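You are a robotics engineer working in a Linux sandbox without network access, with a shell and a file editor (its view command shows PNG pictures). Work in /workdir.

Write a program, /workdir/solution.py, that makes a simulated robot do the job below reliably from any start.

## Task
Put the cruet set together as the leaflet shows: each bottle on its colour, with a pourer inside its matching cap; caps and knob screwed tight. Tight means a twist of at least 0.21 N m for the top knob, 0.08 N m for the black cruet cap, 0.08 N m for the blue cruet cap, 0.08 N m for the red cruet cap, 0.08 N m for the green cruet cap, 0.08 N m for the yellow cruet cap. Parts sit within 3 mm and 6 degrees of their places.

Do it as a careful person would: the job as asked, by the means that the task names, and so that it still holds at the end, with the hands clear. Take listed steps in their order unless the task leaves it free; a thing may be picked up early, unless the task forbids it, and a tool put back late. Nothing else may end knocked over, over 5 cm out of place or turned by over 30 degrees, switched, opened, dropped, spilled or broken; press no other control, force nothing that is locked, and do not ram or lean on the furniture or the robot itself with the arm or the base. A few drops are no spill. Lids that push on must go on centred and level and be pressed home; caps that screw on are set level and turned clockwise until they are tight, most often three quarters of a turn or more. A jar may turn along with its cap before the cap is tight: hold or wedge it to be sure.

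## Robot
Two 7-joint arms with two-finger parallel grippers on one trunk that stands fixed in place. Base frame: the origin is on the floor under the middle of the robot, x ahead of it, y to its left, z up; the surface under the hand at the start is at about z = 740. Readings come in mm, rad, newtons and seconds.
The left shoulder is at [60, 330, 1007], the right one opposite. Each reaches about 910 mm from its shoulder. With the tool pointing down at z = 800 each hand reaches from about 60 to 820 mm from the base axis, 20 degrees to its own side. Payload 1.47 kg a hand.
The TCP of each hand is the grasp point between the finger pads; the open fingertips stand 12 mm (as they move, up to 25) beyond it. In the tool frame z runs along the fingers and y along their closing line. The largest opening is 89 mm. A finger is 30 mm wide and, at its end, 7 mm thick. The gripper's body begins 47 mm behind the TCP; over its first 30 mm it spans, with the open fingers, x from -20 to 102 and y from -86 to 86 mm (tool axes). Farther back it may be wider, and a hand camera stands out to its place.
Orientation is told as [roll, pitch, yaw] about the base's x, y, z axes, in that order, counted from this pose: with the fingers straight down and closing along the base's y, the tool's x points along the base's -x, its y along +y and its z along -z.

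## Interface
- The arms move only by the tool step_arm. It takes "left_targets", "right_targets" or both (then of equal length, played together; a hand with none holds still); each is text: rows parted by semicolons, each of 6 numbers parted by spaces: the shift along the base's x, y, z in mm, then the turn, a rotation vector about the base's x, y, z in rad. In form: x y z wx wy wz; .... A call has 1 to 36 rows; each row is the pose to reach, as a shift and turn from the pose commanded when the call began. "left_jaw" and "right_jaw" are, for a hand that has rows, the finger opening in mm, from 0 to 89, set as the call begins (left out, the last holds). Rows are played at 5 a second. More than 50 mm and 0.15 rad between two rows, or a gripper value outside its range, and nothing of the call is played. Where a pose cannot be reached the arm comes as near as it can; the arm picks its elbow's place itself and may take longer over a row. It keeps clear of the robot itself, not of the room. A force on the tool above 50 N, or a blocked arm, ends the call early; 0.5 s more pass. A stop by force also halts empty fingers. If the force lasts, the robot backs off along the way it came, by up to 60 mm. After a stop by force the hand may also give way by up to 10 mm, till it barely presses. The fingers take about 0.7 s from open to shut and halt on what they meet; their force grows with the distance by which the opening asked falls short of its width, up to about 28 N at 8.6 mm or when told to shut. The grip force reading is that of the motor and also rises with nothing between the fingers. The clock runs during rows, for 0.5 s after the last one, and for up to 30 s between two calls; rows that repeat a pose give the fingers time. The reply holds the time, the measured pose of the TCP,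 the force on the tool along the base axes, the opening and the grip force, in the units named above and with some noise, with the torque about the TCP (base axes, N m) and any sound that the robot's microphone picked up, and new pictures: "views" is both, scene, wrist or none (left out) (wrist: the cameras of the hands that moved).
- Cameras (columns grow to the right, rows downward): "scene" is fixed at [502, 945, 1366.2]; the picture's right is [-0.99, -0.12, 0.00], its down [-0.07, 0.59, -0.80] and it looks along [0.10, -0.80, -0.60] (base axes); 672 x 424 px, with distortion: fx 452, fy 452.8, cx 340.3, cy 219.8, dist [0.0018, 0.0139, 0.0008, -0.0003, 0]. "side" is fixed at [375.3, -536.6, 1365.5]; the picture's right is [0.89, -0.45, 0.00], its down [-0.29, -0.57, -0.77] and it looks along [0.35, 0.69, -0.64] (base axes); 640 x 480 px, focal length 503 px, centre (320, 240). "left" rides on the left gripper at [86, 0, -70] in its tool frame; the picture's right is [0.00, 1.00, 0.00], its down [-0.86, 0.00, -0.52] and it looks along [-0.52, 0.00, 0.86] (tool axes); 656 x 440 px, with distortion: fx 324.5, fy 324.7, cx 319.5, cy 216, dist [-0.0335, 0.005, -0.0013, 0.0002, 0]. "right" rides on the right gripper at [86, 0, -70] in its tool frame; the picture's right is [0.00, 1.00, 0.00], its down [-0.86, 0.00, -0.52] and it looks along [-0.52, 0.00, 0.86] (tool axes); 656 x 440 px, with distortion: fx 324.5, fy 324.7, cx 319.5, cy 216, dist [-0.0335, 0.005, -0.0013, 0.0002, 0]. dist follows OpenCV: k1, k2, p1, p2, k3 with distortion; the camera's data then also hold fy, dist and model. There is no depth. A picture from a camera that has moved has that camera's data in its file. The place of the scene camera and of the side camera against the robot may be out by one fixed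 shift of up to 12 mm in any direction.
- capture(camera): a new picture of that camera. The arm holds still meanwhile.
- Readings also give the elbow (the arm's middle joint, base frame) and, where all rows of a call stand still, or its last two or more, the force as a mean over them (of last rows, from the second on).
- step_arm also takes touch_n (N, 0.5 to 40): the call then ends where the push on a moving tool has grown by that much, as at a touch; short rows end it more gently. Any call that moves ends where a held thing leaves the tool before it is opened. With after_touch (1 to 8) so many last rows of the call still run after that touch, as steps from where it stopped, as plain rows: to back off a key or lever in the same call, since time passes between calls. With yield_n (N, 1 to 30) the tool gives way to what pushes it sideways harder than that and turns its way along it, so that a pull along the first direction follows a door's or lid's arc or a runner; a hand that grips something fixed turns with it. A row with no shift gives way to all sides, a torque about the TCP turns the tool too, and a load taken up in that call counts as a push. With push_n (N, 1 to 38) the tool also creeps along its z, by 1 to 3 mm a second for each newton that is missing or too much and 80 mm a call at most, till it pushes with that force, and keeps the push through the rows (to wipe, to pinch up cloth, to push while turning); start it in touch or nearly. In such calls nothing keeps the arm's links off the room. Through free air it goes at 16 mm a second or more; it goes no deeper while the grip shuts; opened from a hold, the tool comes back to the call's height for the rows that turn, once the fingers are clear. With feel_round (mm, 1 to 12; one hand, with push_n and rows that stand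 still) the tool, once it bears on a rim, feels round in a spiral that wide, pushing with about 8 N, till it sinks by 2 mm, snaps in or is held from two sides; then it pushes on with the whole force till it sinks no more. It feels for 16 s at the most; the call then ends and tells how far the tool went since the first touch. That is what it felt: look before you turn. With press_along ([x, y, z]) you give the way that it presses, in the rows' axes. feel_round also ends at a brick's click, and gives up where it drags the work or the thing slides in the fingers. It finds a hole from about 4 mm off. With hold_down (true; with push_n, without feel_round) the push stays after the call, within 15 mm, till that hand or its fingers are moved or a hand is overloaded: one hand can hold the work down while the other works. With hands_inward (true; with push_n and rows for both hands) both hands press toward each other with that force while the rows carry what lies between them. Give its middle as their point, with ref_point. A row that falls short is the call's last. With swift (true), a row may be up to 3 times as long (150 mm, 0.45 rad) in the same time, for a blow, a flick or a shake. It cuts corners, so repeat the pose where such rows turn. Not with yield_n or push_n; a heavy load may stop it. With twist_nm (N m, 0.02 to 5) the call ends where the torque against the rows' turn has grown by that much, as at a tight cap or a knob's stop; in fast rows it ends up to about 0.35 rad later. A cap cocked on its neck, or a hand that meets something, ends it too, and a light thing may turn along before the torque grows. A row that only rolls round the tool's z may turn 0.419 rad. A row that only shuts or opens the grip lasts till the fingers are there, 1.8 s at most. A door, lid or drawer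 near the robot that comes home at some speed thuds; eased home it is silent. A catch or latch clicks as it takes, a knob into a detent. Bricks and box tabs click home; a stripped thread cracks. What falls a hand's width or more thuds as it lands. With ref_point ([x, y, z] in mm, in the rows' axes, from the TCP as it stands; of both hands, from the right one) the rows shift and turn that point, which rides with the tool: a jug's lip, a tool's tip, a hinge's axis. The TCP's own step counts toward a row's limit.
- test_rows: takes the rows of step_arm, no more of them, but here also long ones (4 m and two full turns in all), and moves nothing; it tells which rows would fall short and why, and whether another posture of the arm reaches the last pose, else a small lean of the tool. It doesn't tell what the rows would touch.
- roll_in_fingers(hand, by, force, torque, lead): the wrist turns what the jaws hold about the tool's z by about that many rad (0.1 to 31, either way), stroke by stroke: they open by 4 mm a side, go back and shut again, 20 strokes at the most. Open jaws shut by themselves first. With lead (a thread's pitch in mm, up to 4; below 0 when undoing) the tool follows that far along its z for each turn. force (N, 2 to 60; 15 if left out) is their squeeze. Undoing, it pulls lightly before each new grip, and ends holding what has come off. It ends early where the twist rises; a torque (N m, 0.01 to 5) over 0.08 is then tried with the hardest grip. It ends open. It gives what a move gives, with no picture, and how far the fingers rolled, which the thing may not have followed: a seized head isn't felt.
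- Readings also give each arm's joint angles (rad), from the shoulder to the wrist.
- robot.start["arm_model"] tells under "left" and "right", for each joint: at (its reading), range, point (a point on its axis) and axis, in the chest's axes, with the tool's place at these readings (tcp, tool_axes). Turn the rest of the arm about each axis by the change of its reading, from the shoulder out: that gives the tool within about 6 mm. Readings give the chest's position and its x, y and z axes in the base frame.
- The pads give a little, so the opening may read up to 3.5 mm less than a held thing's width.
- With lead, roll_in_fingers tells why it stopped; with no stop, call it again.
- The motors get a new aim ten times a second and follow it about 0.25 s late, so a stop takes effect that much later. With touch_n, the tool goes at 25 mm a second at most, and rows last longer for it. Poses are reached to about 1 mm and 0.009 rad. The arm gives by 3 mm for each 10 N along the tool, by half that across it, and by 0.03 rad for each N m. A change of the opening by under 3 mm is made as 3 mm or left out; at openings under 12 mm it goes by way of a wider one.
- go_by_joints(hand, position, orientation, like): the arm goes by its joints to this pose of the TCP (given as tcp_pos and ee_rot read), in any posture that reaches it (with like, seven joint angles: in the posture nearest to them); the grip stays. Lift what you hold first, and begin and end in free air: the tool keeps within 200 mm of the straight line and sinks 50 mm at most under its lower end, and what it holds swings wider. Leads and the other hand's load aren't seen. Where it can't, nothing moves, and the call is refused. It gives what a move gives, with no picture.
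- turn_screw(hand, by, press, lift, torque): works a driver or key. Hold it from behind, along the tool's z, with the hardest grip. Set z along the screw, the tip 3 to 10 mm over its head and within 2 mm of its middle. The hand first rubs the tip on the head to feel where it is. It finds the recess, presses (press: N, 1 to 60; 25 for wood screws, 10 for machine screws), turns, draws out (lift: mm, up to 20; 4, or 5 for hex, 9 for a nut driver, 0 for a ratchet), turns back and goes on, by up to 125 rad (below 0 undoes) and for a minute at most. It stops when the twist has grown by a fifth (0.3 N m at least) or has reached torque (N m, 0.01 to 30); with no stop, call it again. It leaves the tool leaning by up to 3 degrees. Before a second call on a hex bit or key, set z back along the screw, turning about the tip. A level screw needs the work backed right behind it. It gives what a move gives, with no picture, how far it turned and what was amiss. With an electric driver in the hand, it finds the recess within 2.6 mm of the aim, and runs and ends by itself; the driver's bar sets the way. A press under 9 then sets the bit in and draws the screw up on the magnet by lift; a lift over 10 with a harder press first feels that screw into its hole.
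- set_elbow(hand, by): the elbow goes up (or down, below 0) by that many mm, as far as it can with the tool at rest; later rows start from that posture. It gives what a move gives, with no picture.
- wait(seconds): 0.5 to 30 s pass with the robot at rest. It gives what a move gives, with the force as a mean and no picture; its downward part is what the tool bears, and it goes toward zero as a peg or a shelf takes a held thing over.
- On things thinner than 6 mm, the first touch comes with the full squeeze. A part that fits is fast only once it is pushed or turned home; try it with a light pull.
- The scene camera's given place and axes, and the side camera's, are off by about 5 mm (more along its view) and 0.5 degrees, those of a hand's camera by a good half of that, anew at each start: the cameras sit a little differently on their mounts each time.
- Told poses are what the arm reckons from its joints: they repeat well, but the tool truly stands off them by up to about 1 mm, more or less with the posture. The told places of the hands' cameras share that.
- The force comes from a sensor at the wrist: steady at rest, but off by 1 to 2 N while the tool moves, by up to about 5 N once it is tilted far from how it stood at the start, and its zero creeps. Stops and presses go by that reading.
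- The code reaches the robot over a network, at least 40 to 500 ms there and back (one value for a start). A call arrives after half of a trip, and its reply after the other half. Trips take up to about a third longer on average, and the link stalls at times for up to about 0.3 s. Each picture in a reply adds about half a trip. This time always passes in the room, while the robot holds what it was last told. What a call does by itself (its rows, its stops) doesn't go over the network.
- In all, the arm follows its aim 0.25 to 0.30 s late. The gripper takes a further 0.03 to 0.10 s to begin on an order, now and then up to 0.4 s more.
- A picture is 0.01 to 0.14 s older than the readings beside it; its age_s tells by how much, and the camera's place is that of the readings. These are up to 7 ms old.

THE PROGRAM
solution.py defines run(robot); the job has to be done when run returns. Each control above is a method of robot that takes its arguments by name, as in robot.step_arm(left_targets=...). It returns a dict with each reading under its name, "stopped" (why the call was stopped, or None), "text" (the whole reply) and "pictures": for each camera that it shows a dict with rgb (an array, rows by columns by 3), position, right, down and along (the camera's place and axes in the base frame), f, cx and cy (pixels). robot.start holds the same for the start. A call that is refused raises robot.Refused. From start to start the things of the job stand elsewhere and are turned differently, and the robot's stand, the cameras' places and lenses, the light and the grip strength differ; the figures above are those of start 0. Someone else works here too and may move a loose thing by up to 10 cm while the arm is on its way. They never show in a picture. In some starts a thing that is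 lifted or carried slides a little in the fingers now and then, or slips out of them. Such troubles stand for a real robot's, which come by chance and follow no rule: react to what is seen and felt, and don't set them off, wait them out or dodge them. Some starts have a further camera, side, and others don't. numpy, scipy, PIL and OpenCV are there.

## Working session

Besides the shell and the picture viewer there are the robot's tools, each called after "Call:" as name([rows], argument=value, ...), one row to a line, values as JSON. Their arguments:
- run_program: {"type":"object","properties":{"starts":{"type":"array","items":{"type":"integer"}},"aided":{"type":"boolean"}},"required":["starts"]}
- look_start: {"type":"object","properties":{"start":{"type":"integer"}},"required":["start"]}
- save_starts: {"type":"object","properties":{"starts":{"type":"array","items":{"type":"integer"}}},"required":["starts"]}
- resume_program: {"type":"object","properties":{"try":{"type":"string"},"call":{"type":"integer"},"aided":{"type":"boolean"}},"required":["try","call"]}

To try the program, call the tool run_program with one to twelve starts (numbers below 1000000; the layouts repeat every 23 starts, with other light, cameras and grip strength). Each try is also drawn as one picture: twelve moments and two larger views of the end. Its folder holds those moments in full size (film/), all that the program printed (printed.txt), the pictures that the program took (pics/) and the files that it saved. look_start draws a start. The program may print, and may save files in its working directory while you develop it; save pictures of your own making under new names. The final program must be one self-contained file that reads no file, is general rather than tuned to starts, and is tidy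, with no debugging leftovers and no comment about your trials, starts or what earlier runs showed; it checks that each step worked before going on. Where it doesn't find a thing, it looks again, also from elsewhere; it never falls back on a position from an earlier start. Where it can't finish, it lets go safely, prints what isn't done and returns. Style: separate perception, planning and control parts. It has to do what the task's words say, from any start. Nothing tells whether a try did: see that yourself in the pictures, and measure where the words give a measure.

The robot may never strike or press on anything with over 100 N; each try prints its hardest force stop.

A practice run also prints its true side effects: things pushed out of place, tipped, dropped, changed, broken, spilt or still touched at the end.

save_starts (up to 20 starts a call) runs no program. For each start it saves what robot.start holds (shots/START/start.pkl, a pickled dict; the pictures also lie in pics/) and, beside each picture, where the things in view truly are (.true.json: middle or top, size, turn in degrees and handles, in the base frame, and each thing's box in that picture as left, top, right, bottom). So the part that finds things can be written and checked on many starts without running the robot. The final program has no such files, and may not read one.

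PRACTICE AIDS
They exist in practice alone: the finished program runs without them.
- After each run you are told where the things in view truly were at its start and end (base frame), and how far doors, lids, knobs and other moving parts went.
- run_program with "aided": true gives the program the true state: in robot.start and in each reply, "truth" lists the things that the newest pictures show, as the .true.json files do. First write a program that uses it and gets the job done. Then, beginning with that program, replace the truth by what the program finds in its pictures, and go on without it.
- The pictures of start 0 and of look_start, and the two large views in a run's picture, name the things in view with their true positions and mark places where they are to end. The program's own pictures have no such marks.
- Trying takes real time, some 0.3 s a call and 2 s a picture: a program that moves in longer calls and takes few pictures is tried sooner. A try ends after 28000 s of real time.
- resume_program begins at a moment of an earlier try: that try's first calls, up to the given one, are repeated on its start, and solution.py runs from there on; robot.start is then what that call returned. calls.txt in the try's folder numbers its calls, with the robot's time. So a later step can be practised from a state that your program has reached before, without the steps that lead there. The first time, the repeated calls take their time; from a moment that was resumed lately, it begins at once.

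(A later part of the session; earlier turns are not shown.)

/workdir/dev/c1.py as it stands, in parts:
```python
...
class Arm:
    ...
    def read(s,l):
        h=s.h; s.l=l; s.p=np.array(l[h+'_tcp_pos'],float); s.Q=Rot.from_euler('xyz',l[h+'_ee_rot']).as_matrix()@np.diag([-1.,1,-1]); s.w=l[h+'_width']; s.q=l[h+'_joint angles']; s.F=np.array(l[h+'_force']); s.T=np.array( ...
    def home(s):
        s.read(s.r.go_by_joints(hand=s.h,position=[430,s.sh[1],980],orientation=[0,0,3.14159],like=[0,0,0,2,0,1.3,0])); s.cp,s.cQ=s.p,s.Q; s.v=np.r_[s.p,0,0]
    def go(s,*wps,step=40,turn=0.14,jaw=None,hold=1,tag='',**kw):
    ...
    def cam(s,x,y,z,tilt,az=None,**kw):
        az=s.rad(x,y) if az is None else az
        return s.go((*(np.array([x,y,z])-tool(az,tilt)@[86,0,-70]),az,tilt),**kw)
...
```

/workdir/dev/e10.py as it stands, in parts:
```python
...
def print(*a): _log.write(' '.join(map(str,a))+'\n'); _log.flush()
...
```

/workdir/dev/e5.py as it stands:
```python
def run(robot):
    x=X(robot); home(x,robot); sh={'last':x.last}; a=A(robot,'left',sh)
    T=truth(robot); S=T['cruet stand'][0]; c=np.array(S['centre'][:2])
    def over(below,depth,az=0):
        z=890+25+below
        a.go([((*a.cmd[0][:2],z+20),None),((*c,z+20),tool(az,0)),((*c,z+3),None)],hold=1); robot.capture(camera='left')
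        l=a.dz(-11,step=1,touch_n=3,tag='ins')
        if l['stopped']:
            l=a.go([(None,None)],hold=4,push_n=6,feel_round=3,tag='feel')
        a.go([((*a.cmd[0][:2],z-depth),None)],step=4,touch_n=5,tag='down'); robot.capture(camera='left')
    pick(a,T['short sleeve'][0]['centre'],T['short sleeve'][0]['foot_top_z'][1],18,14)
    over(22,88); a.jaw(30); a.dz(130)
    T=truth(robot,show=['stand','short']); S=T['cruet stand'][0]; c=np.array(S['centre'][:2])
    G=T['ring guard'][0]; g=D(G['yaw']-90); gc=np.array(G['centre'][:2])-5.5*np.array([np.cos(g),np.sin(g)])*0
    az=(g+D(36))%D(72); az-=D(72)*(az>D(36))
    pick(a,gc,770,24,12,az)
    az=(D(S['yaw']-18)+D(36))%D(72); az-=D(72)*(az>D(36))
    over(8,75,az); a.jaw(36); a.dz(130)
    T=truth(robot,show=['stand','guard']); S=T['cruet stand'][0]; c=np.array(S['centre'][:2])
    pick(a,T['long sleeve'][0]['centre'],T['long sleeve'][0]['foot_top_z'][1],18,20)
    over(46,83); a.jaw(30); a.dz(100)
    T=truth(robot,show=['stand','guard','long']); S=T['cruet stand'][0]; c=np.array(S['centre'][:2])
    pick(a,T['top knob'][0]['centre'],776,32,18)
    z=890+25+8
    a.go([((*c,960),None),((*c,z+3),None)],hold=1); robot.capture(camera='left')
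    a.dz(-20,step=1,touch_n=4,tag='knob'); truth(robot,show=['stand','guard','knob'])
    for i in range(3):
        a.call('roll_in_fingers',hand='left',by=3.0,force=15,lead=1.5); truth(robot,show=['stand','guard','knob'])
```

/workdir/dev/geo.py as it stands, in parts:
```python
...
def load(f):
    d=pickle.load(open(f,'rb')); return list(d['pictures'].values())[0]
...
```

```bash
cd /workdir && python3 - <<'E'
import pickle,cv2,numpy as np
ims=[]
for s in [0,1,3,23,24,25,26,4,5,6,7,8,9,10,11]:
    S=pickle.load(open(f'data/s{s}.pkl','rb'))
    v=S[-2] if s<4 else S[-4]
    im=cv2.resize(v['rgb'][...,::-1],(492,330),interpolation=cv2.INTER_AREA); cv2.putText(im,str(s),(4,14),0,.5,(0,255,255)); ims.append(im)
    print(s,[int(np.percentile(x['rgb'][:250,:,1],70)) for x in S],'fingers',[int(np.median(x['rgb'][400:430,100:130,1])) for x in S], round(v['f']),round(v['cx']),round(v['cy']),v['rgb'].shape)
ims.append(im*0)
cv2.imwrite('tmp/a.png',np.vstack([np.hstack(ims[i:i+4]) for i in range(0,16,4)]))
E
```

```text
0 [118, 109, 120, 112, 129, 132, 124, 108, 93, 120, 70, 81, 107, 104, 134, 105] fingers [124, 5, 126, 13, 12, 6, 7, 8, 6, 6, 15, 16, 16, 14, 16, 15] 324 320 216 (440, 656, 3)
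1 [102, 92, 100, 83, 113, 113, 105, 83, 92, 97, 75, 70, 82, 82, 87, 84] fingers [105, 5, 108, 13, 10, 6, 5, 5, 7, 4, 19, 17, 19, 15, 21, 23] 324 320 216 (440, 656, 3)
3 [118, 110, 110, 112, 139, 135, 130, 116, 104, 134, 84, 87, 110, 117, 112, 115] fingers [129, 10, 110, 12, 18, 12, 13, 15, 14, 12, 22, 20, 16, 15, 11, 17] 324 320 216 (440, 656, 3)
23 [84, 86, 94, 82, 105, 110, 107, 88, 80, 96, 72, 90, 77, 84, 83, 84, 88, 97, 112, 100] fingers [81, 3, 39, 13, 8, 6, 5, 6, 5, 4, 3, 5, 4, 5, 19, 16, 20, 26, 31, 25] 324 320 216 (440, 656, 3)
24 [96, 94, 86, 91, 114, 97, 105, 93, 76, 94, 86, 107, 85, 90, 91, 86, 83, 103, 84, 89] fingers [102, 5, 15, 15, 11, 5, 5, 7, 5, 4, 6, 4, 5, 4, 20, 17, 18, 26, 23, 21] 324 320 216 (440, 656, 3)
25 [112, 107, 99, 93, 110, 111, 113, 98, 105, 105, 100, 107, 106, 107, 86, 84, 92, 102, 91, 88] fingers [112, 10, 69, 9, 14, 10, 9, 12, 14, 8, 10, 10, 10, 8, 11, 10, 14, 15, 16, 13] 324 320 216 (440, 656, 3)
26 [109, 102, 128, 106, 116, 119, 115, 106, 95, 126, 99, 101, 99, 90, 109, 108, 111, 117, 116, 116] fingers [96, 21, 117, 7, 25, 25, 22, 24, 21, 24, 16, 15, 20, 8, 8, 7, 8, 10, 12, 11] 324 320 216 (440, 656, 3)
4 [109, 100, 101, 108, 110, 112, 120, 109, 87, 114, 82, 93, 86, 100, 97, 102, 107, 101, 97, 109] fingers [102, 5, 18, 20, 10, 7, 7, 8, 6, 6, 4, 4, 5, 6, 23, 21, 26, 27, 27, 26] 324 320 216 (440, 656, 3)
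5 [90, 96, 98, 101, 114, 118, 123, 94, 92, 107, 98, 100, 95, 86, 94, 103, 103, 108, 107, 103] fingers [88, 21, 97, 18, 29, 26, 25, 24, 22, 21, 12, 15, 19, 9, 23, 21, 26, 31, 31, 29] 324 320 216 (440, 656, 3)
6 [99, 102, 116, 95, 107, 120, 106, 116, 90, 103, 81, 94, 85, 96, 95, 85, 97, 92, 110, 112] fingers [73, 6, 13, 4, 12, 9, 7, 12, 9, 6, 4, 4, 5, 6, 7, 4, 6, 7, 10, 10] 324 320 216 (440, 656, 3)
7 [85, 90, 120, 106, 92, 103, 93, 84, 73, 76, 72, 81, 80, 76, 104, 107, 116, 111, 116, 106] fingers [87, 7, 63, 9, 9, 8, 8, 9, 8, 6, 7, 8, 7, 6, 12, 12, 14, 14, 14, 9] 324 320 216 (440, 656, 3)
8 [94, 100, 125, 112, 115, 109, 100, 97, 82, 111, 70, 98, 78, 96, 104, 105, 113, 98, 103, 114] fingers [89, 5, 98, 5, 11, 7, 6, 6, 5, 8, 5, 7, 6, 8, 6, 5, 7, 7, 8, 7] 324 320 216 (440, 656, 3)
9 [100, 98, 105, 106, 107, 109, 95, 95, 87, 96, 79, 86, 81, 94, 103, 90, 89, 105, 108, 95] fingers [80, 6, 9, 8, 12, 9, 7, 10, 9, 8, 9, 8, 8, 10, 10, 8, 8, 11, 12, 9] 324 320 216 (440, 656, 3)
10 [91, 91, 99, 100, 98, 98, 99, 83, 86, 95, 92, 92, 92, 91, 96, 92, 97, 103, 105, 108] fingers [88, 5, 87, 15, 9, 5, 4, 7, 5, 5, 5, 6, 5, 5, 21, 17, 20, 23, 28, 25] 324 320 216 (440, 656, 3)
11 [97, 99, 109, 103, 112, 114, 104, 98, 84, 88, 84, 92, 79, 81, 100, 97, 97, 112, 122, 114] fingers [69, 6, 10, 5, 13, 9, 8, 9, 6, 7, 7, 7, 5, 6, 8, 5, 7, 12, 15, 12] 324 320 216 (440, 656, 3)
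```

View /workdir/tmp/a.png

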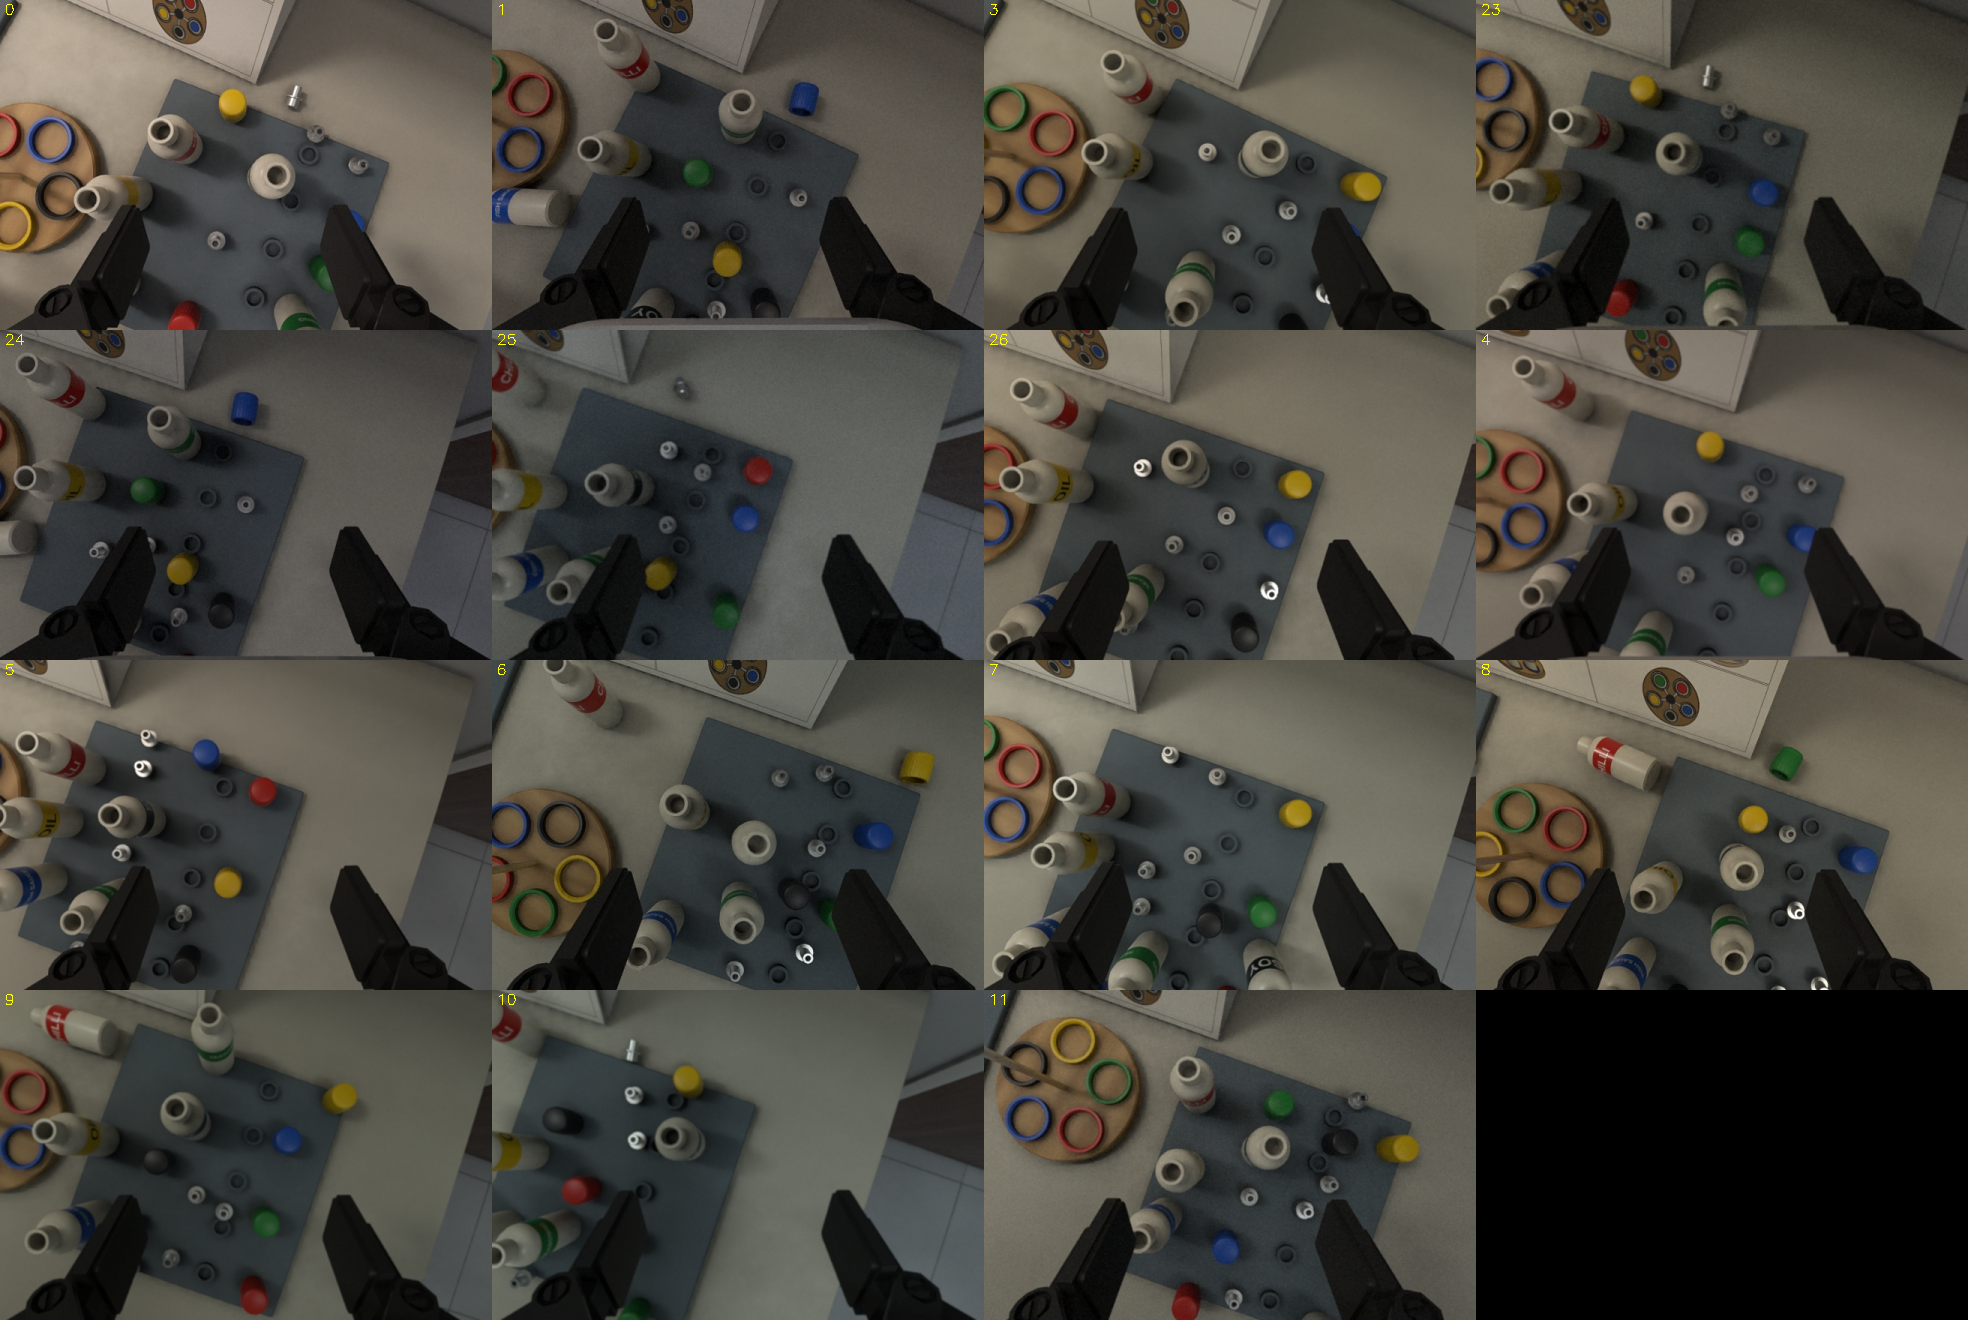

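```bash
cd /workdir && cat > src/00_head.py <<'E'
"""Assembles the cruet set in the order of its leaflet.

The left hand fits every part. The right hand brings far parts within its reach and holds the
work while the knob and the caps are tightened. All things are found with the hand cameras.

Parts of this file: geometry, catalogue, perception, planning, control, the job.
Lengths are in mm, angles in rad, forces in N and torques in N m; places are in the base frame.
"""
from dataclasses import dataclass, field, replace
from itertools import product

import cv2
import numpy as np
from scipy import ndimage
from scipy.spatial.transform import Rotation

# --------------------------------------------------------------------------------------------
# Geometry
# --------------------------------------------------------------------------------------------

DEG = np.pi / 180
UP = np.array([0.0, 0.0, 1.0])
norm = np.linalg.norm


def wrap(angle, period=2 * np.pi):
    """The equivalent angle that is nearest to zero."""
    return (angle + period / 2) % period - period / 2


def level(heading):
    """The horizontal unit vector with this heading."""
    return np.stack([np.cos(heading), np.sin(heading), np.zeros_like(heading)], -1)


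def heading_of(vector):
    return np.arctan2(vector[1], vector[0])


def turned(rotation_vector):
    return Rotation.from_rotvec(rotation_vector).as_matrix()


def tilted(heading, tilt):
    """Axes whose z is tilted from the vertical toward a heading, with y level."""
    return turned(UP * heading) @ turned([0.0, tilt, 0.0])


def at_height(point, z):
    return np.array([point[0], point[1], z], float)


def apart(a, b):
    """Horizontal distance."""
    return np.hypot(a[0] - b[0], a[1] - b[1])


E
cat > src/10_catalogue.py <<'E'
# --------------------------------------------------------------------------------------------
# Catalogue: the shapes of the kit and of the gripper
# --------------------------------------------------------------------------------------------

TABLE = 740.0
MAT = TABLE + 10.0
COLOURS = ("blue", "red", "green", "yellow", "black")  # anticlockwise round the stand
SLOT_RADIUS = 58.0
SLOT_ANGLE = 72 * DEG
SLOTS = SLOT_RADIUS * level(SLOT_ANGLE * np.arange(5))


class Shape:
    """A part made of parallel tubes; its own z runs from its foot to its top.

    tubes: (x, y, bottom, top, outer radius, inner radius)
    rims:  (x, y, z, radius) of the circles that show as edges
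    rests: the tilts at which it can lie on a flat surface
    """

    def __init__(self, name, tubes, rims, middle, rests=(0,), bevel=0.4, spacing=2.5):
        self.name, self.middle, self.bevel = name, middle, bevel
        self.rests = np.array(rests) * DEG
        self.tubes, self.rims = np.array(tubes, float), np.array(rims, float)
        self.height = self.tubes[:, 3].max()
        self.radius = (norm(self.tubes[:, :2], axis=1) + self.tubes[:, 4]).max()
        self.rim_points, outward = self.circles(self.rims, spacing)
        self.rim_tangents = np.cross(UP, outward)
        self.sections = np.array([(x, y, z, r) for x, y, low, high, r, _ in self.tubes if high - low > 7
                                  for z in np.linspace(low + 2, high - 2, int((high - low) / spacing) + 1)])
        hoops = [(x, y, z, r) for x, y, low, high, r, _ in self.tubes
                 for z in np.linspace(low, high, int((high - low) / 9) + 2)]
        self.skin = self.circles(hoops, 5.0)[0]

    @staticmethod
    def circles(circles, spacing):
        """Points on circles, and the outward direction at each."""
        outward = [level(np.linspace(0, 2 * np.pi, max(10, int(2 * np.pi * c[3] / spacing)), endpoint=False))
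                   for c in circles]
        return np.vstack([np.array(c[:3]) + c[3] * o for c, o in zip(circles, outward)]), np.vstack(outward)

    def hides(self, points, eye, swell):
        """Whether the shape, swollen by that much, lies between each point and the eye (own axes)."""
        x, y, low, high, outer, inner = self.tubes.T
        ray = (eye - points)[..., None]
        px, py, pz = points[..., 0, None] - x, points[..., 1, None] - y, points[..., 2, None]
        dx, dy, dz = ray[..., 0, :], ray[..., 1, :], ray[..., 2, :] + 1e-9
        a, b = np.clip((low - swell - pz) / dz, 0, 1), np.clip((high + swell - pz) / dz, 0, 1)
        first, last = np.minimum(a, b), np.maximum(a, b)
        nearest = np.clip(-(px * dx + py * dy) / (dx * dx + dy * dy + 1e-9), first, last)
        off = [np.hypot(px + t * dx, py + t * dy) for t in (nearest, first, last)]
        return ((last > first) & (off[0] < outer + swell) & (np.maximum(off[1], off[2]) > inner - swell)).any(-1)

    def outline(self, eyes):
        """Edge points, their tangents and whether they show, for each of several eyes (own axes)."""
        eyes = eyes[:, None]
        toward = (eyes - self.sections[:, :3]) * [1, 1, 0]
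        bearing = np.arctan2(toward[..., 1], toward[..., 0])
        spread = np.arccos(np.minimum(1, self.sections[:, 3] / (norm(toward, axis=-1) + 1e-9)))
        sides = [self.sections[:, :3] + self.sections[:, 3:] * level(bearing + s * spread) for s in (-1, 1)]
        points = np.concatenate([np.broadcast_to(self.rim_points, (len(eyes),) + self.rim_points.shape), *sides], 1)
        tangents = np.vstack([self.rim_tangents, np.tile(UP, (2 * len(self.sections), 1))])
        shows = ~self.hides(points, eyes, -self.bevel)
        shows[:, len(self.rim_points):] &= np.tile(spread > 0.5, 2)
        return points, tangents, shows


def on_axis(*rows):
    return [(0, 0, *row) for row in rows]


def on_slots(*rows):
    return [(x, y, *row) for x, y, _ in SLOTS for row in rows]


def sleeve_shape(name, length):
    return Shape(name, on_axis((0, length, 8.8, 0)),
                 on_axis((0, 8.8), (length, 8.8), (0, 4.7), (length, 4.7)), length / 2, (0, 90))


STAND = Shape("stand", on_axis((0, 16, 92, 0), (16, 150, 4, 0)) + on_slots((16, 22, 28.5, 22.5)),
              on_axis((15.5, 91.5)) + on_slots((16, 28.5), (21.6, 28.1), (21.6, 22.9), (16, 22.5)),
              16, bevel=0.6, spacing=5)
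GUARD = Shape("guard", on_axis((0, 20, 12, 0)) + on_slots((0, 4, 27, 23.5)),
              on_axis((20, 12), (20, 4.7)) + on_slots((0, 27), (4, 27), (4, 23.5), (0, 23.5)), 4, spacing=5)
SHORT_SLEEVE = sleeve_shape("short sleeve", 36)
LONG_SLEEVE = sleeve_shape("long sleeve", 66)
KNOB = Shape("knob", on_axis((0, 26, 16, 0)), on_axis((0, 16), (25, 15), (0, 4.7)), 13, (0, 90, 180), bevel=1.2)
BOTTLE = Shape("bottle", on_axis((0, 72, 21, 0), (72, 78, 16, 0), (78, 97, 11, 0)),
               on_axis((0.5, 20.5), (46, 21), (68, 21), (97, 11), (97, 7.8)), 57, (0, 90), bevel=0.7, spacing=3)
POURER = Shape("pourer", on_axis((0, 10.5, 7, 0), (10.5, 12.5, 10.5, 0), (12.5, 26, 5.5, 0)),
               on_axis((0, 7), (11.5, 10.5), (26, 5.5), (26, 3)), 11.5, (0, 73, 108, 180), spacing=1.8)
CAP = Shape("cap", on_axis((0, 33, 15.5, 0)), on_axis((0, 15.5), (32, 14.5), (0, 12.5)), 16.5, (0, 90, 180), bevel=1.2)


@dataclass(eq=False)
class Part:
    """A shape at a pose; origin is the middle of its foot."""
    shape: Shape
    origin: np.ndarray
    axes: np.ndarray = field(default_factory=lambda: np.eye(3))
    colour: str = ""
    score: float = 0.0

    @property
    def name(self):
        return f"{self.colour} {self.shape.name}".strip()

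    @property
    def axis(self):
        return self.axes[:, 2]

    @property
    def tilt(self):
        return np.arccos(np.clip(self.axes[2, 2], -1, 1))

    @property
    def heading(self):
        return heading_of(self.axes[:, 1]) - np.pi / 2

    @property
    def middle(self):
        return self.along(self.shape.middle)

    @property
    def top(self):
        return self.along(self.shape.height)

    def along(self, z):
        return self.origin + z * self.axis

    def to_base(self, points):
        return self.origin + points @ self.axes.T

    def to_own(self, points):
        return (points - self.origin) @ self.axes

    def skin(self):
        return self.to_base(self.shape.skin)

    def moved(self, shift=(0, 0, 0), turn=(0, 0, 0), about=None):
        about = self.middle if about is None else about
        rotation = turned(turn)
        return replace(self, origin=about + rotation @ (self.origin - about) + shift, axes=rotation @ self.axes)


def resting(shape, place, support, heading=0.0, tilt=0.0, colour=""):
    """The part that rests on a surface with its middle over a place."""
    axes = tilted(heading, tilt)
    drop = max((shape.middle - z) * np.cos(tilt) + tube[4] * np.sin(tilt) for tube in shape.tubes for z in tube[2:4])
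    return Part(shape, at_height(place, support + drop) - shape.middle * axes[:, 2], axes, colour)


def fingertip(opening):
    """How far the fingertips stand beyond the TCP."""
    return np.interp(opening, [20, 31, 42, 60, 75, 89], [25, 24.4, 23.3, 20.5, 16.8, 12])


def finger_boxes(opening):
    """The fingers and their links as boxes (x, x, y, y, z, z) in tool axes."""
    half, tip = opening / 2, fingertip(opening)
    one = [(-15, 15, half, half + 7, tip - 10, tip),
           (-15, 15, half, half + 12.5, tip - 38, tip - 10),
           (-15, 15, half + 1, half + 18, tip - 48, tip - 38),
           (-15, 15, half + 1, half + 28, tip - 56, tip - 48),
           (-15, 15, 0, half + 40, tip - 64, tip - 56),
           (-15, 15, 0, max(half + 50, 62), tip - 95, tip - 64)]
    return np.array(one + [(a, b, -d, -c, e, f) for a, b, c, d, e, f in one])


E
cat > src/20_views.py <<'E'
# --------------------------------------------------------------------------------------------
# Perception: pictures, and fitting shapes to their edges
# --------------------------------------------------------------------------------------------

def sample(image, pixels):
    """The image's values at these pixels, zero outside it."""
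    flat = pixels.reshape(-1, 2).astype(np.float32)
    rows = np.pad(flat, ((0, -len(flat) % 1024), (0, 0))).reshape(-1, 1024, 2)
    values = cv2.remap(image, rows, None, cv2.INTER_LINEAR) if len(flat) else np.zeros((0, 0) + image.shape[2:])
    return values.reshape((-1,) + image.shape[2:])[:len(flat)].reshape(pixels.shape[:-1] + image.shape[2:])


class Camera:
    """What has been learnt about a hand camera: how it sits on its mount and how it renders the table."""

    def __init__(self):
        self.shift, self.turn = np.zeros(3), np.zeros(3)  # tool axes; the turn is about the fingertips
        self.tint = np.ones(3)


class View:
    """A picture of a hand camera, with the pose of the tool that carried it."""
    PIVOT = np.array([10.0, 0.0, 15.0])

    def __init__(self, picture, tcp, tool_axes, opening, camera):
        self.picture, self.tcp, self.tool_axes, self.opening, self.camera = picture, tcp, tool_axes, opening, camera
        self.focal = np.array([picture["f"], picture.get("fy", picture["f"])])
        self.centre = np.array([picture["cx"], picture["cy"]])
        self.distortion = np.array(picture.get("dist", np.zeros(5)), float)
        self.image = cv2.GaussianBlur((picture["rgb"] / camera.tint).astype(np.float32), (0, 0), 0.8)
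        self.image /= max(np.percentile(self.image[:240:4, ::4, 1], 85), 1e-3)
        self._grain = None
        self.align()

    def align(self):
        """Sets the camera's pose from the told one and the mount's correction, and masks the fingers."""
        pivot = self.tcp + self.tool_axes @ self.PIVOT
        rotation = turned(self.tool_axes @ self.camera.turn)
        self.eye = pivot + rotation @ (self.picture["position"] - pivot) + self.tool_axes @ self.camera.shift
        self.axes = rotation @ np.array([self.picture[key] for key in ("right", "down", "along")]).T
        hidden = np.zeros(self.image.shape[:2], np.uint8)
        for box in finger_boxes(self.opening):
            if box[5] > -30:
                corners = np.array(list(product(*box.reshape(3, 2))))
                pixels = self.project(self.tcp + corners @ self.tool_axes.T)
                cv2.fillConvexPoly(hidden, cv2.convexHull(pixels.astype(np.int32)), 1)
        hidden[:1], hidden[-20:], hidden[:, :1], hidden[:, -1:] = 1, 1, 1, 1
        self.clear = 1 - cv2.dilate(hidden, np.ones((9, 9), np.uint8)).astype(np.float32)

    def project(self, points):
        local = (points - self.eye) @ self.axes
        depth = np.maximum(local[..., 2], 1.0)
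        x, y = np.clip(local[..., 0] / depth, -2, 2), np.clip(local[..., 1] / depth, -2, 2)
        k1, k2, p1, p2, k3 = self.distortion
        rr = x * x + y * y
        radial = 1 + rr * (k1 + rr * (k2 + rr * k3))
        bent = [x * radial + 2 * p1 * x * y + p2 * (rr + 2 * x * x), y * radial + p1 * (rr + 2 * y * y) + 2 * p2 * x * y]
        return np.stack(bent, -1) * self.focal + self.centre

    def sees(self, points, screens=()):
        """Whether points lie in the picture, behind neither the fingers nor any of these parts."""
        seen = sample(self.clear, self.project(points)) > 0.9
        for part in screens:
            seen &= ~part.shape.hides(part.to_own(points), part.to_own(self.eye), 1.0)
        return seen

    def colours(self, points):
        return sample(self.image, self.project(points))

    def normals(self, points, tangents):
        """Pixels of edge points, the edges' unit normals in the picture, and how little they are foreshortened."""
        pixels = self.project(points)
        along = self.project(points + 0.5 * tangents) - pixels
        length = norm(along, axis=-1, keepdims=True) + 1e-9
        full = 0.5 * self.focal[0] / np.maximum((points - self.eye) @ self.axes[:, 2], 1)
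        return pixels, along[..., ::-1] * [1, -1] / length, np.minimum(length[..., 0] / full, 1)

    @property
    def grain(self):
        """Edge direction at each pixel as cosine and sine of twice its angle, fading where it is flat."""
        if self._grain is None:
            tone = np.log(self.image + 0.15)
            tone = 1.5 * cv2.GaussianBlur(tone - tone.mean(2, keepdims=True), (0, 0), 0.8) + tone.mean(2, keepdims=True)
            gx, gy = (cv2.Sobel(tone, -1, *order, scale=0.125) for order in ((1, 0), (0, 1)))
            xx, yy, xy = (gx * gx).mean(2), (gy * gy).mean(2), (gx * gy).mean(2)
            floor = 0.015 ** 2 + 4 * np.median((xx + yy)[:240:3, ::3])
            self._grain = np.dstack([xx - yy, 2 * xy]) / (xx + yy + floor)[..., None]
        return self._grain

    def agreement(self, pixels, normals):
        """From 1, where the picture has an edge with this normal, to -1 where its edge runs across."""
        grain = sample(self.grain, pixels)
        nx, ny = normals[..., 0], normals[..., 1]
        return grain[..., 0] * (nx * nx - ny * ny) + grain[..., 1] * 2 * nx * ny

    def edge_offsets(self, points, tangents, span):
        """For edge points: pixels to the picture's nearest edge, its weight, and pixels per mm of shift."""
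        pixels, normals, fullness = self.normals(points, tangents)
        steps = np.arange(-span - 1, span + 1.1, 0.5)
        line = pixels[:, None] + steps[:, None] * normals[:, None]
        aside = normals[:, None, ::-1] * [1, -1]
        profile = sum(sample(self.image, line + k * aside) for k in (-1.2, 0, 1.2)) / 3
        slope = norm(profile[:, 2:] - profile[:, :-2], axis=2) / (profile.mean((1, 2))[:, None] + 0.15)
        before, here, after, steps = slope[:, :-2], slope[:, 1:-1], slope[:, 2:], steps[2:-2]
        merit = np.sqrt(here) * (here >= before) * (here > after) * np.exp(-(steps / span) ** 2)
        pick = np.arange(len(points)), merit.argmax(1)
        fine = 0.25 * (after - before)[pick] / np.maximum((2 * here - before - after)[pick], 1e-6)
        weight = (merit[pick] > 0) * fullness * here[pick] ** 2 / (here[pick] ** 2 + 0.06 ** 2)
        rate = np.stack([((self.project(points + e) - pixels) * normals).sum(1) for e in 0.1 * np.eye(3)], 1) / 0.1
        return steps[pick[1]] + np.clip(fine, -0.5, 0.5), weight, rate


def screens_for(view, place, reach, parts):
    """Those of the parts that may hide something within reach of a place."""
    ray = view.eye - place
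    near = []
    for part in parts:
        centre = part.along(part.shape.height / 2)
        share = np.clip((centre - place) @ ray / (ray @ ray), 0, 1)
        if norm(place + share * ray - centre) < reach + np.hypot(part.shape.radius, part.shape.height / 2):
            near.append(part)
    return near


def visible_edges(part, view, others=()):
    points, tangents, shows = part.shape.outline(part.to_own(view.eye)[None])
    points, tangents = part.to_base(points[0][shows[0]]), tangents[shows[0]] @ part.axes.T
    seen = view.sees(points, screens_for(view, part.middle, part.shape.radius + part.shape.height / 2, others))
    return points[seen], tangents[seen]


def edge_score(part, views, others=()):
    """How well the pictures bear out the part's edges, from about 0 to 1."""
    total = weight = 0.0
    for view in views:
        pixels, normals, fullness = view.normals(*visible_edges(part, view, others))
        total += fullness @ view.agreement(pixels, normals)
        weight += fullness.sum()
    return total / (weight + 8)


def robust_solve(rates, offsets, weights, slack, so_far, scale):
    """The step that explains edge offsets, ignoring strays; slack is how far each unknown may go in all."""
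    slack = np.maximum(slack, 1e-7)
    step = np.zeros(len(slack))
    for _ in range(4):
        w = 0.5 * weights / (1 + ((offsets - rates @ step) / scale) ** 2) ** 2
        step = np.linalg.solve((rates.T * w) @ rates + np.diag(slack ** -2.0),
                               rates.T @ (w * offsets) - so_far / slack ** 2)
    return step


def refine(part, views, slack, others=(), spans=(4, 3, 2, 2)):
    """Moves a part onto its edges; slack is its freedom to shift along and turn about x, y and z."""
    so_far = np.zeros(6)
    for span in spans:
        rows = []
        for view in views:
            points, tangents = visible_edges(part, view, others)
            if len(points):
                offsets, weights, rate = view.edge_offsets(points, tangents, span)
                rows.append(np.column_stack([offsets, weights, rate, np.cross(points - part.middle, rate)]))
        if not rows:
            break
        rows = np.vstack(rows)
        step = robust_solve(rows[:, 2:], rows[:, 0], rows[:, 1], np.array(slack, float), so_far, 0.7 * span)
        so_far += step
        part = part.moved(step[:3], step[3:])
    return replace(part, score=edge_score(part, views, others))


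def search(guesses, views, reach, pitch, others=()):
    """Slides each of several poses of one shape over a level grid; returns each at its best place."""
    shape = guesses[0].shape
    line = np.arange(-reach, reach + 1e-6, pitch)
    shifts = np.array([(x, y) for x in line for y in line if np.hypot(x, y) <= reach + pitch / 2], np.float32)
    origins, axes = np.array([g.origin for g in guesses]), np.array([g.axes for g in guesses])
    total, weight = np.zeros((len(guesses), len(shifts))), np.zeros(len(guesses))
    for view in views:
        points, tangents, shows = shape.outline(np.einsum("hi,hij->hj", view.eye - origins, axes))
        which, index = np.nonzero(shows)
        points = origins[which] + np.einsum("nij,nj->ni", axes[which], points[shows])
        tangents = np.einsum("nij,nj->ni", axes[which], tangents[index])
        seen = view.sees(points, screens_for(view, guesses[0].middle, shape.radius + shape.height / 2, others))
        which, points, tangents = which[seen], points[seen], tangents[seen]
        pixels, normals, fullness = (a.astype(np.float32) for a in view.normals(points, tangents))
        rate = np.stack([view.project(points + e) - pixels for e in np.eye(3)[:2]], 1).astype(np.float32)
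        votes = view.agreement(pixels[:, None] + shifts @ rate, normals[:, None])
        share = (which == np.arange(len(guesses))[:, None]) * fullness
        total += share @ votes
        weight += share.sum(1)
    scores = total / (weight[:, None] + 8)
    return [replace(g.moved((*shifts[s.argmax()], 0)), score=s.max()) for g, s in zip(guesses, scores)]


E
cat > dev/lib.py <<'E'
import glob,pickle,time,sys
for _f in sorted(glob.glob('/workdir/src/*.py')): exec(compile(open(_f).read(),_f,'exec'))
np.set_printoptions(precision=2,suppress=True,linewidth=160)
ALL=[23,24,25,26,4,5,6,7,8,9,10,11]; OLD=[0,1,2,3]
def shots(s): return pickle.load(open(f'/workdir/data/s{s}.pkl','rb'))
def mkview(d,cam): return View(d,d['tcp'],d['axes'],d['width'],cam)
def truths(S):
    T={}
    for d in S:
        for t in d['truth'] or []:
            T[(t['name'],tuple(np.round(np.array(t['centre'])/8)) if t['name']=='pourer' else 0)]=t
    out=[]
    for t in T.values():
        if not any(o['name']==t['name'] and norm(np.subtract(o['centre'],t['centre']))<4 for o in out): out.append(t)
    return out
def overlay(view,parts,centre=None,half=60,zoom=4,others=(),gamma=0.7):
    im=np.clip(view.picture['rgb']/view.camera.tint/np.percentile(view.picture['rgb'][:240,:,1],90)*0.75,0,1)**gamma
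    im=(255*im[...,::-1]).astype(np.uint8)
    if centre is None: c=np.array([328,220.]); size=(656*zoom,440*zoom)
    else: c=view.project(np.array(centre,float)); size=(int(2*half*zoom),)*2
    M=np.array([[zoom,0,size[0]/2-zoom*c[0]],[0,zoom,size[1]/2-zoom*c[1]]])
    out=cv2.warpAffine(im,M,size,flags=cv2.INTER_CUBIC)
    for p in parts:
        pts,_=visible_edges(p,view,[o for o in others if o is not p])
        for q in view.project(pts)@M[:,:2].T+M[:,2]:
            if 0<=q[0]<size[0]-1 and 0<=q[1]<size[1]-1: out[int(q[1]+.5-(zoom>2)*.5):int(q[1]+.5-(zoom>2)*.5)+1+(zoom>2),int(q[0]+.5-(zoom>2)*.5):int(q[0]+.5-(zoom>2)*.5)+1+(zoom>2)]=(255,0,255)
    return out
def sheet(ims,cols,name='a'):
    h=max(i.shape[0] for i in ims); w=max(i.shape[1] for i in ims)
    ims=[np.pad(i,((0,h-i.shape[0]),(0,w-i.shape[1]),(0,0))) for i in ims]
    while len(ims)%cols: ims.append(ims[0]*0)
    cv2.imwrite(f'/workdir/tmp/{name}.png',np.vstack([np.hstack(ims[i:i+cols]) for i in range(0,len(ims),cols)]))
def label(im,t): cv2.putText(im,t,(3,13),0,.45,(0,255,255),1); return im
E
cat > dev/t1.py <<'E'
exec(open('/workdir/dev/lib.py').read())
def calib(stand,views,cam,slack,spans=(12,9,6,4,3,2,2)):
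    so=np.zeros(12)
    for span in spans:
        rows=[]
        for v in views:
            p,t=visible_edges(stand,v); o,w,g=v.edge_offsets(p,t,span); piv=v.tcp+v.tool_axes@v.PIVOT
            rows.append(np.column_stack([o,w,g,np.cross(p-stand.middle,g),-g@v.tool_axes,-np.cross(p-piv,g)@v.tool_axes]))
        rows=np.vstack(rows); st=robust_solve(rows[:,2:],rows[:,0],rows[:,1],np.array(slack),so,0.7*span); so+=st
        stand=stand.moved(st[:3],st[3:6]); cam.shift+=st[6:9]; cam.turn+=st[9:]
        for v in views: v.align()
    return stand,np.sqrt(np.average(rows[:,0]**2,weights=rows[:,1]))
if __name__=='__main__':
  out={}
  for s in ALL:
    S=shots(s); cam=Camera(); C=[d for d in S if d['name']=='cal']; V=[mkview(d,cam) for d in C]
    t=[t for t in C[-1]['truth'] if 'stand' in t['name']][0]
    st=resting(STAND,t['centre'],TABLE,(t['yaw']-18)*DEG)
    st,r=calib(st,V,cam,[2,2,0,0,0,.02,3,3,3,.006,.006,.006])
    out[s]=(cam.shift,cam.turn,st.origin,st.axes)
    print(s,'told mount',(C[0]['position']-C[0]['tcp'])@C[0]['axes'],'shift',cam.shift,'turn',cam.turn/DEG,'err',st.origin[:2]-t['centre'][:2],round(wrap(st.heading-(t['yaw']-18)*DEG)/DEG,1),'rms %.2f score %.2f'%(r,edge_score(st,V)))
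    if s==5: sheet([overlay(V[0],[st],st.to_base(SLOTS[i]+[0,0,20]),50,5) for i in (0,3,4)],3)
  pickle.dump(out,open('/workdir/data/cal.pkl','wb'))
E
time python3 dev/t1.py
```

```text
23 told mount [ 86.31   1.29 -69.92] shift [ 0.02 -0.12  3.17] turn [ 0.18 -0.82  0.03] err [0.08 0.18] 0.5 rms 0.75 score 0.86
24 told mount [ 86.18   1.17 -69.75] shift [ 1.26 -1.7   4.69] turn [ 0.08 -0.52  0.03] err [-0.87 -0.11] 0.2 rms 0.76 score 0.90
25 told mount [ 86.33   1.04 -69.67] shift [ 5.32 -2.95 -0.28] turn [-0.44 -0.52  0.08] err [ 0.07 -1.09] 0.5 rms 0.74 score 0.89
26 told mount [ 85.96   1.08 -69.9 ] shift [ 6.03  0.19 -4.82] turn [-0.11 -0.52  0.01] err [-0.71 -0.52] -0.1 rms 0.73 score 0.86
4 told mount [ 86.61   0.88 -69.57] shift [ 1.61 -0.88  3.93] turn [-0.32 -0.71 -0.04] err [-0.73  0.46] -0.1 rms 0.72 score 0.92
5 told mount [ 86.14   1.11 -69.7 ] shift [ 6.7  -2.89 -3.19] turn [-0.21 -0.8   0.03] err [1.07 0.19] 0.2 rms 0.75 score 0.92
6 told mount [ 86.18   1.26 -69.57] shift [ 2.01 -2.22  1.62] turn [-0.08 -0.72  0.01] err [1.11 0.49] -0.3 rms 0.72 score 0.87
7 told mount [ 86.17   1.1  -69.5 ] shift [ 5.11  0.58 -3.69] turn [ 0.05 -0.48 -0.03] err [0.15 1.14] -0.2 rms 0.73 score 0.91
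8 told mount [ 86.52   1.02 -69.85] shift [ 0.59  0.83 -0.1 ] turn [-0.04 -0.67 -0.01] err [-1.58  0.52] 0.1 rms 0.78 score 0.89
9 told mount [ 85.99   0.98 -69.33] shift [ 4.   -1.1  -1.68] turn [ 0.15 -0.56  0.01] err [0.19 0.22] -0.1 rms 0.73 score 0.91
10 told mount [ 86.48   1.08 -70.17] shift [ 1.02 -0.28 -1.85] turn [-0.46 -0.16 -0.04] err [-0.52 -0.08] -0.4 rms 0.75 score 0.90
11 told mount [ 86.38   1.22 -69.96] shift [ 0.17 -1.25  0.79] turn [ 0.22 -0.78 -0.02] err [ 0.11 -0.05] -0.6 rms 0.74 score 0.91
real	0m3.630s
user	0m3.333s
sys	0m0.234s
```

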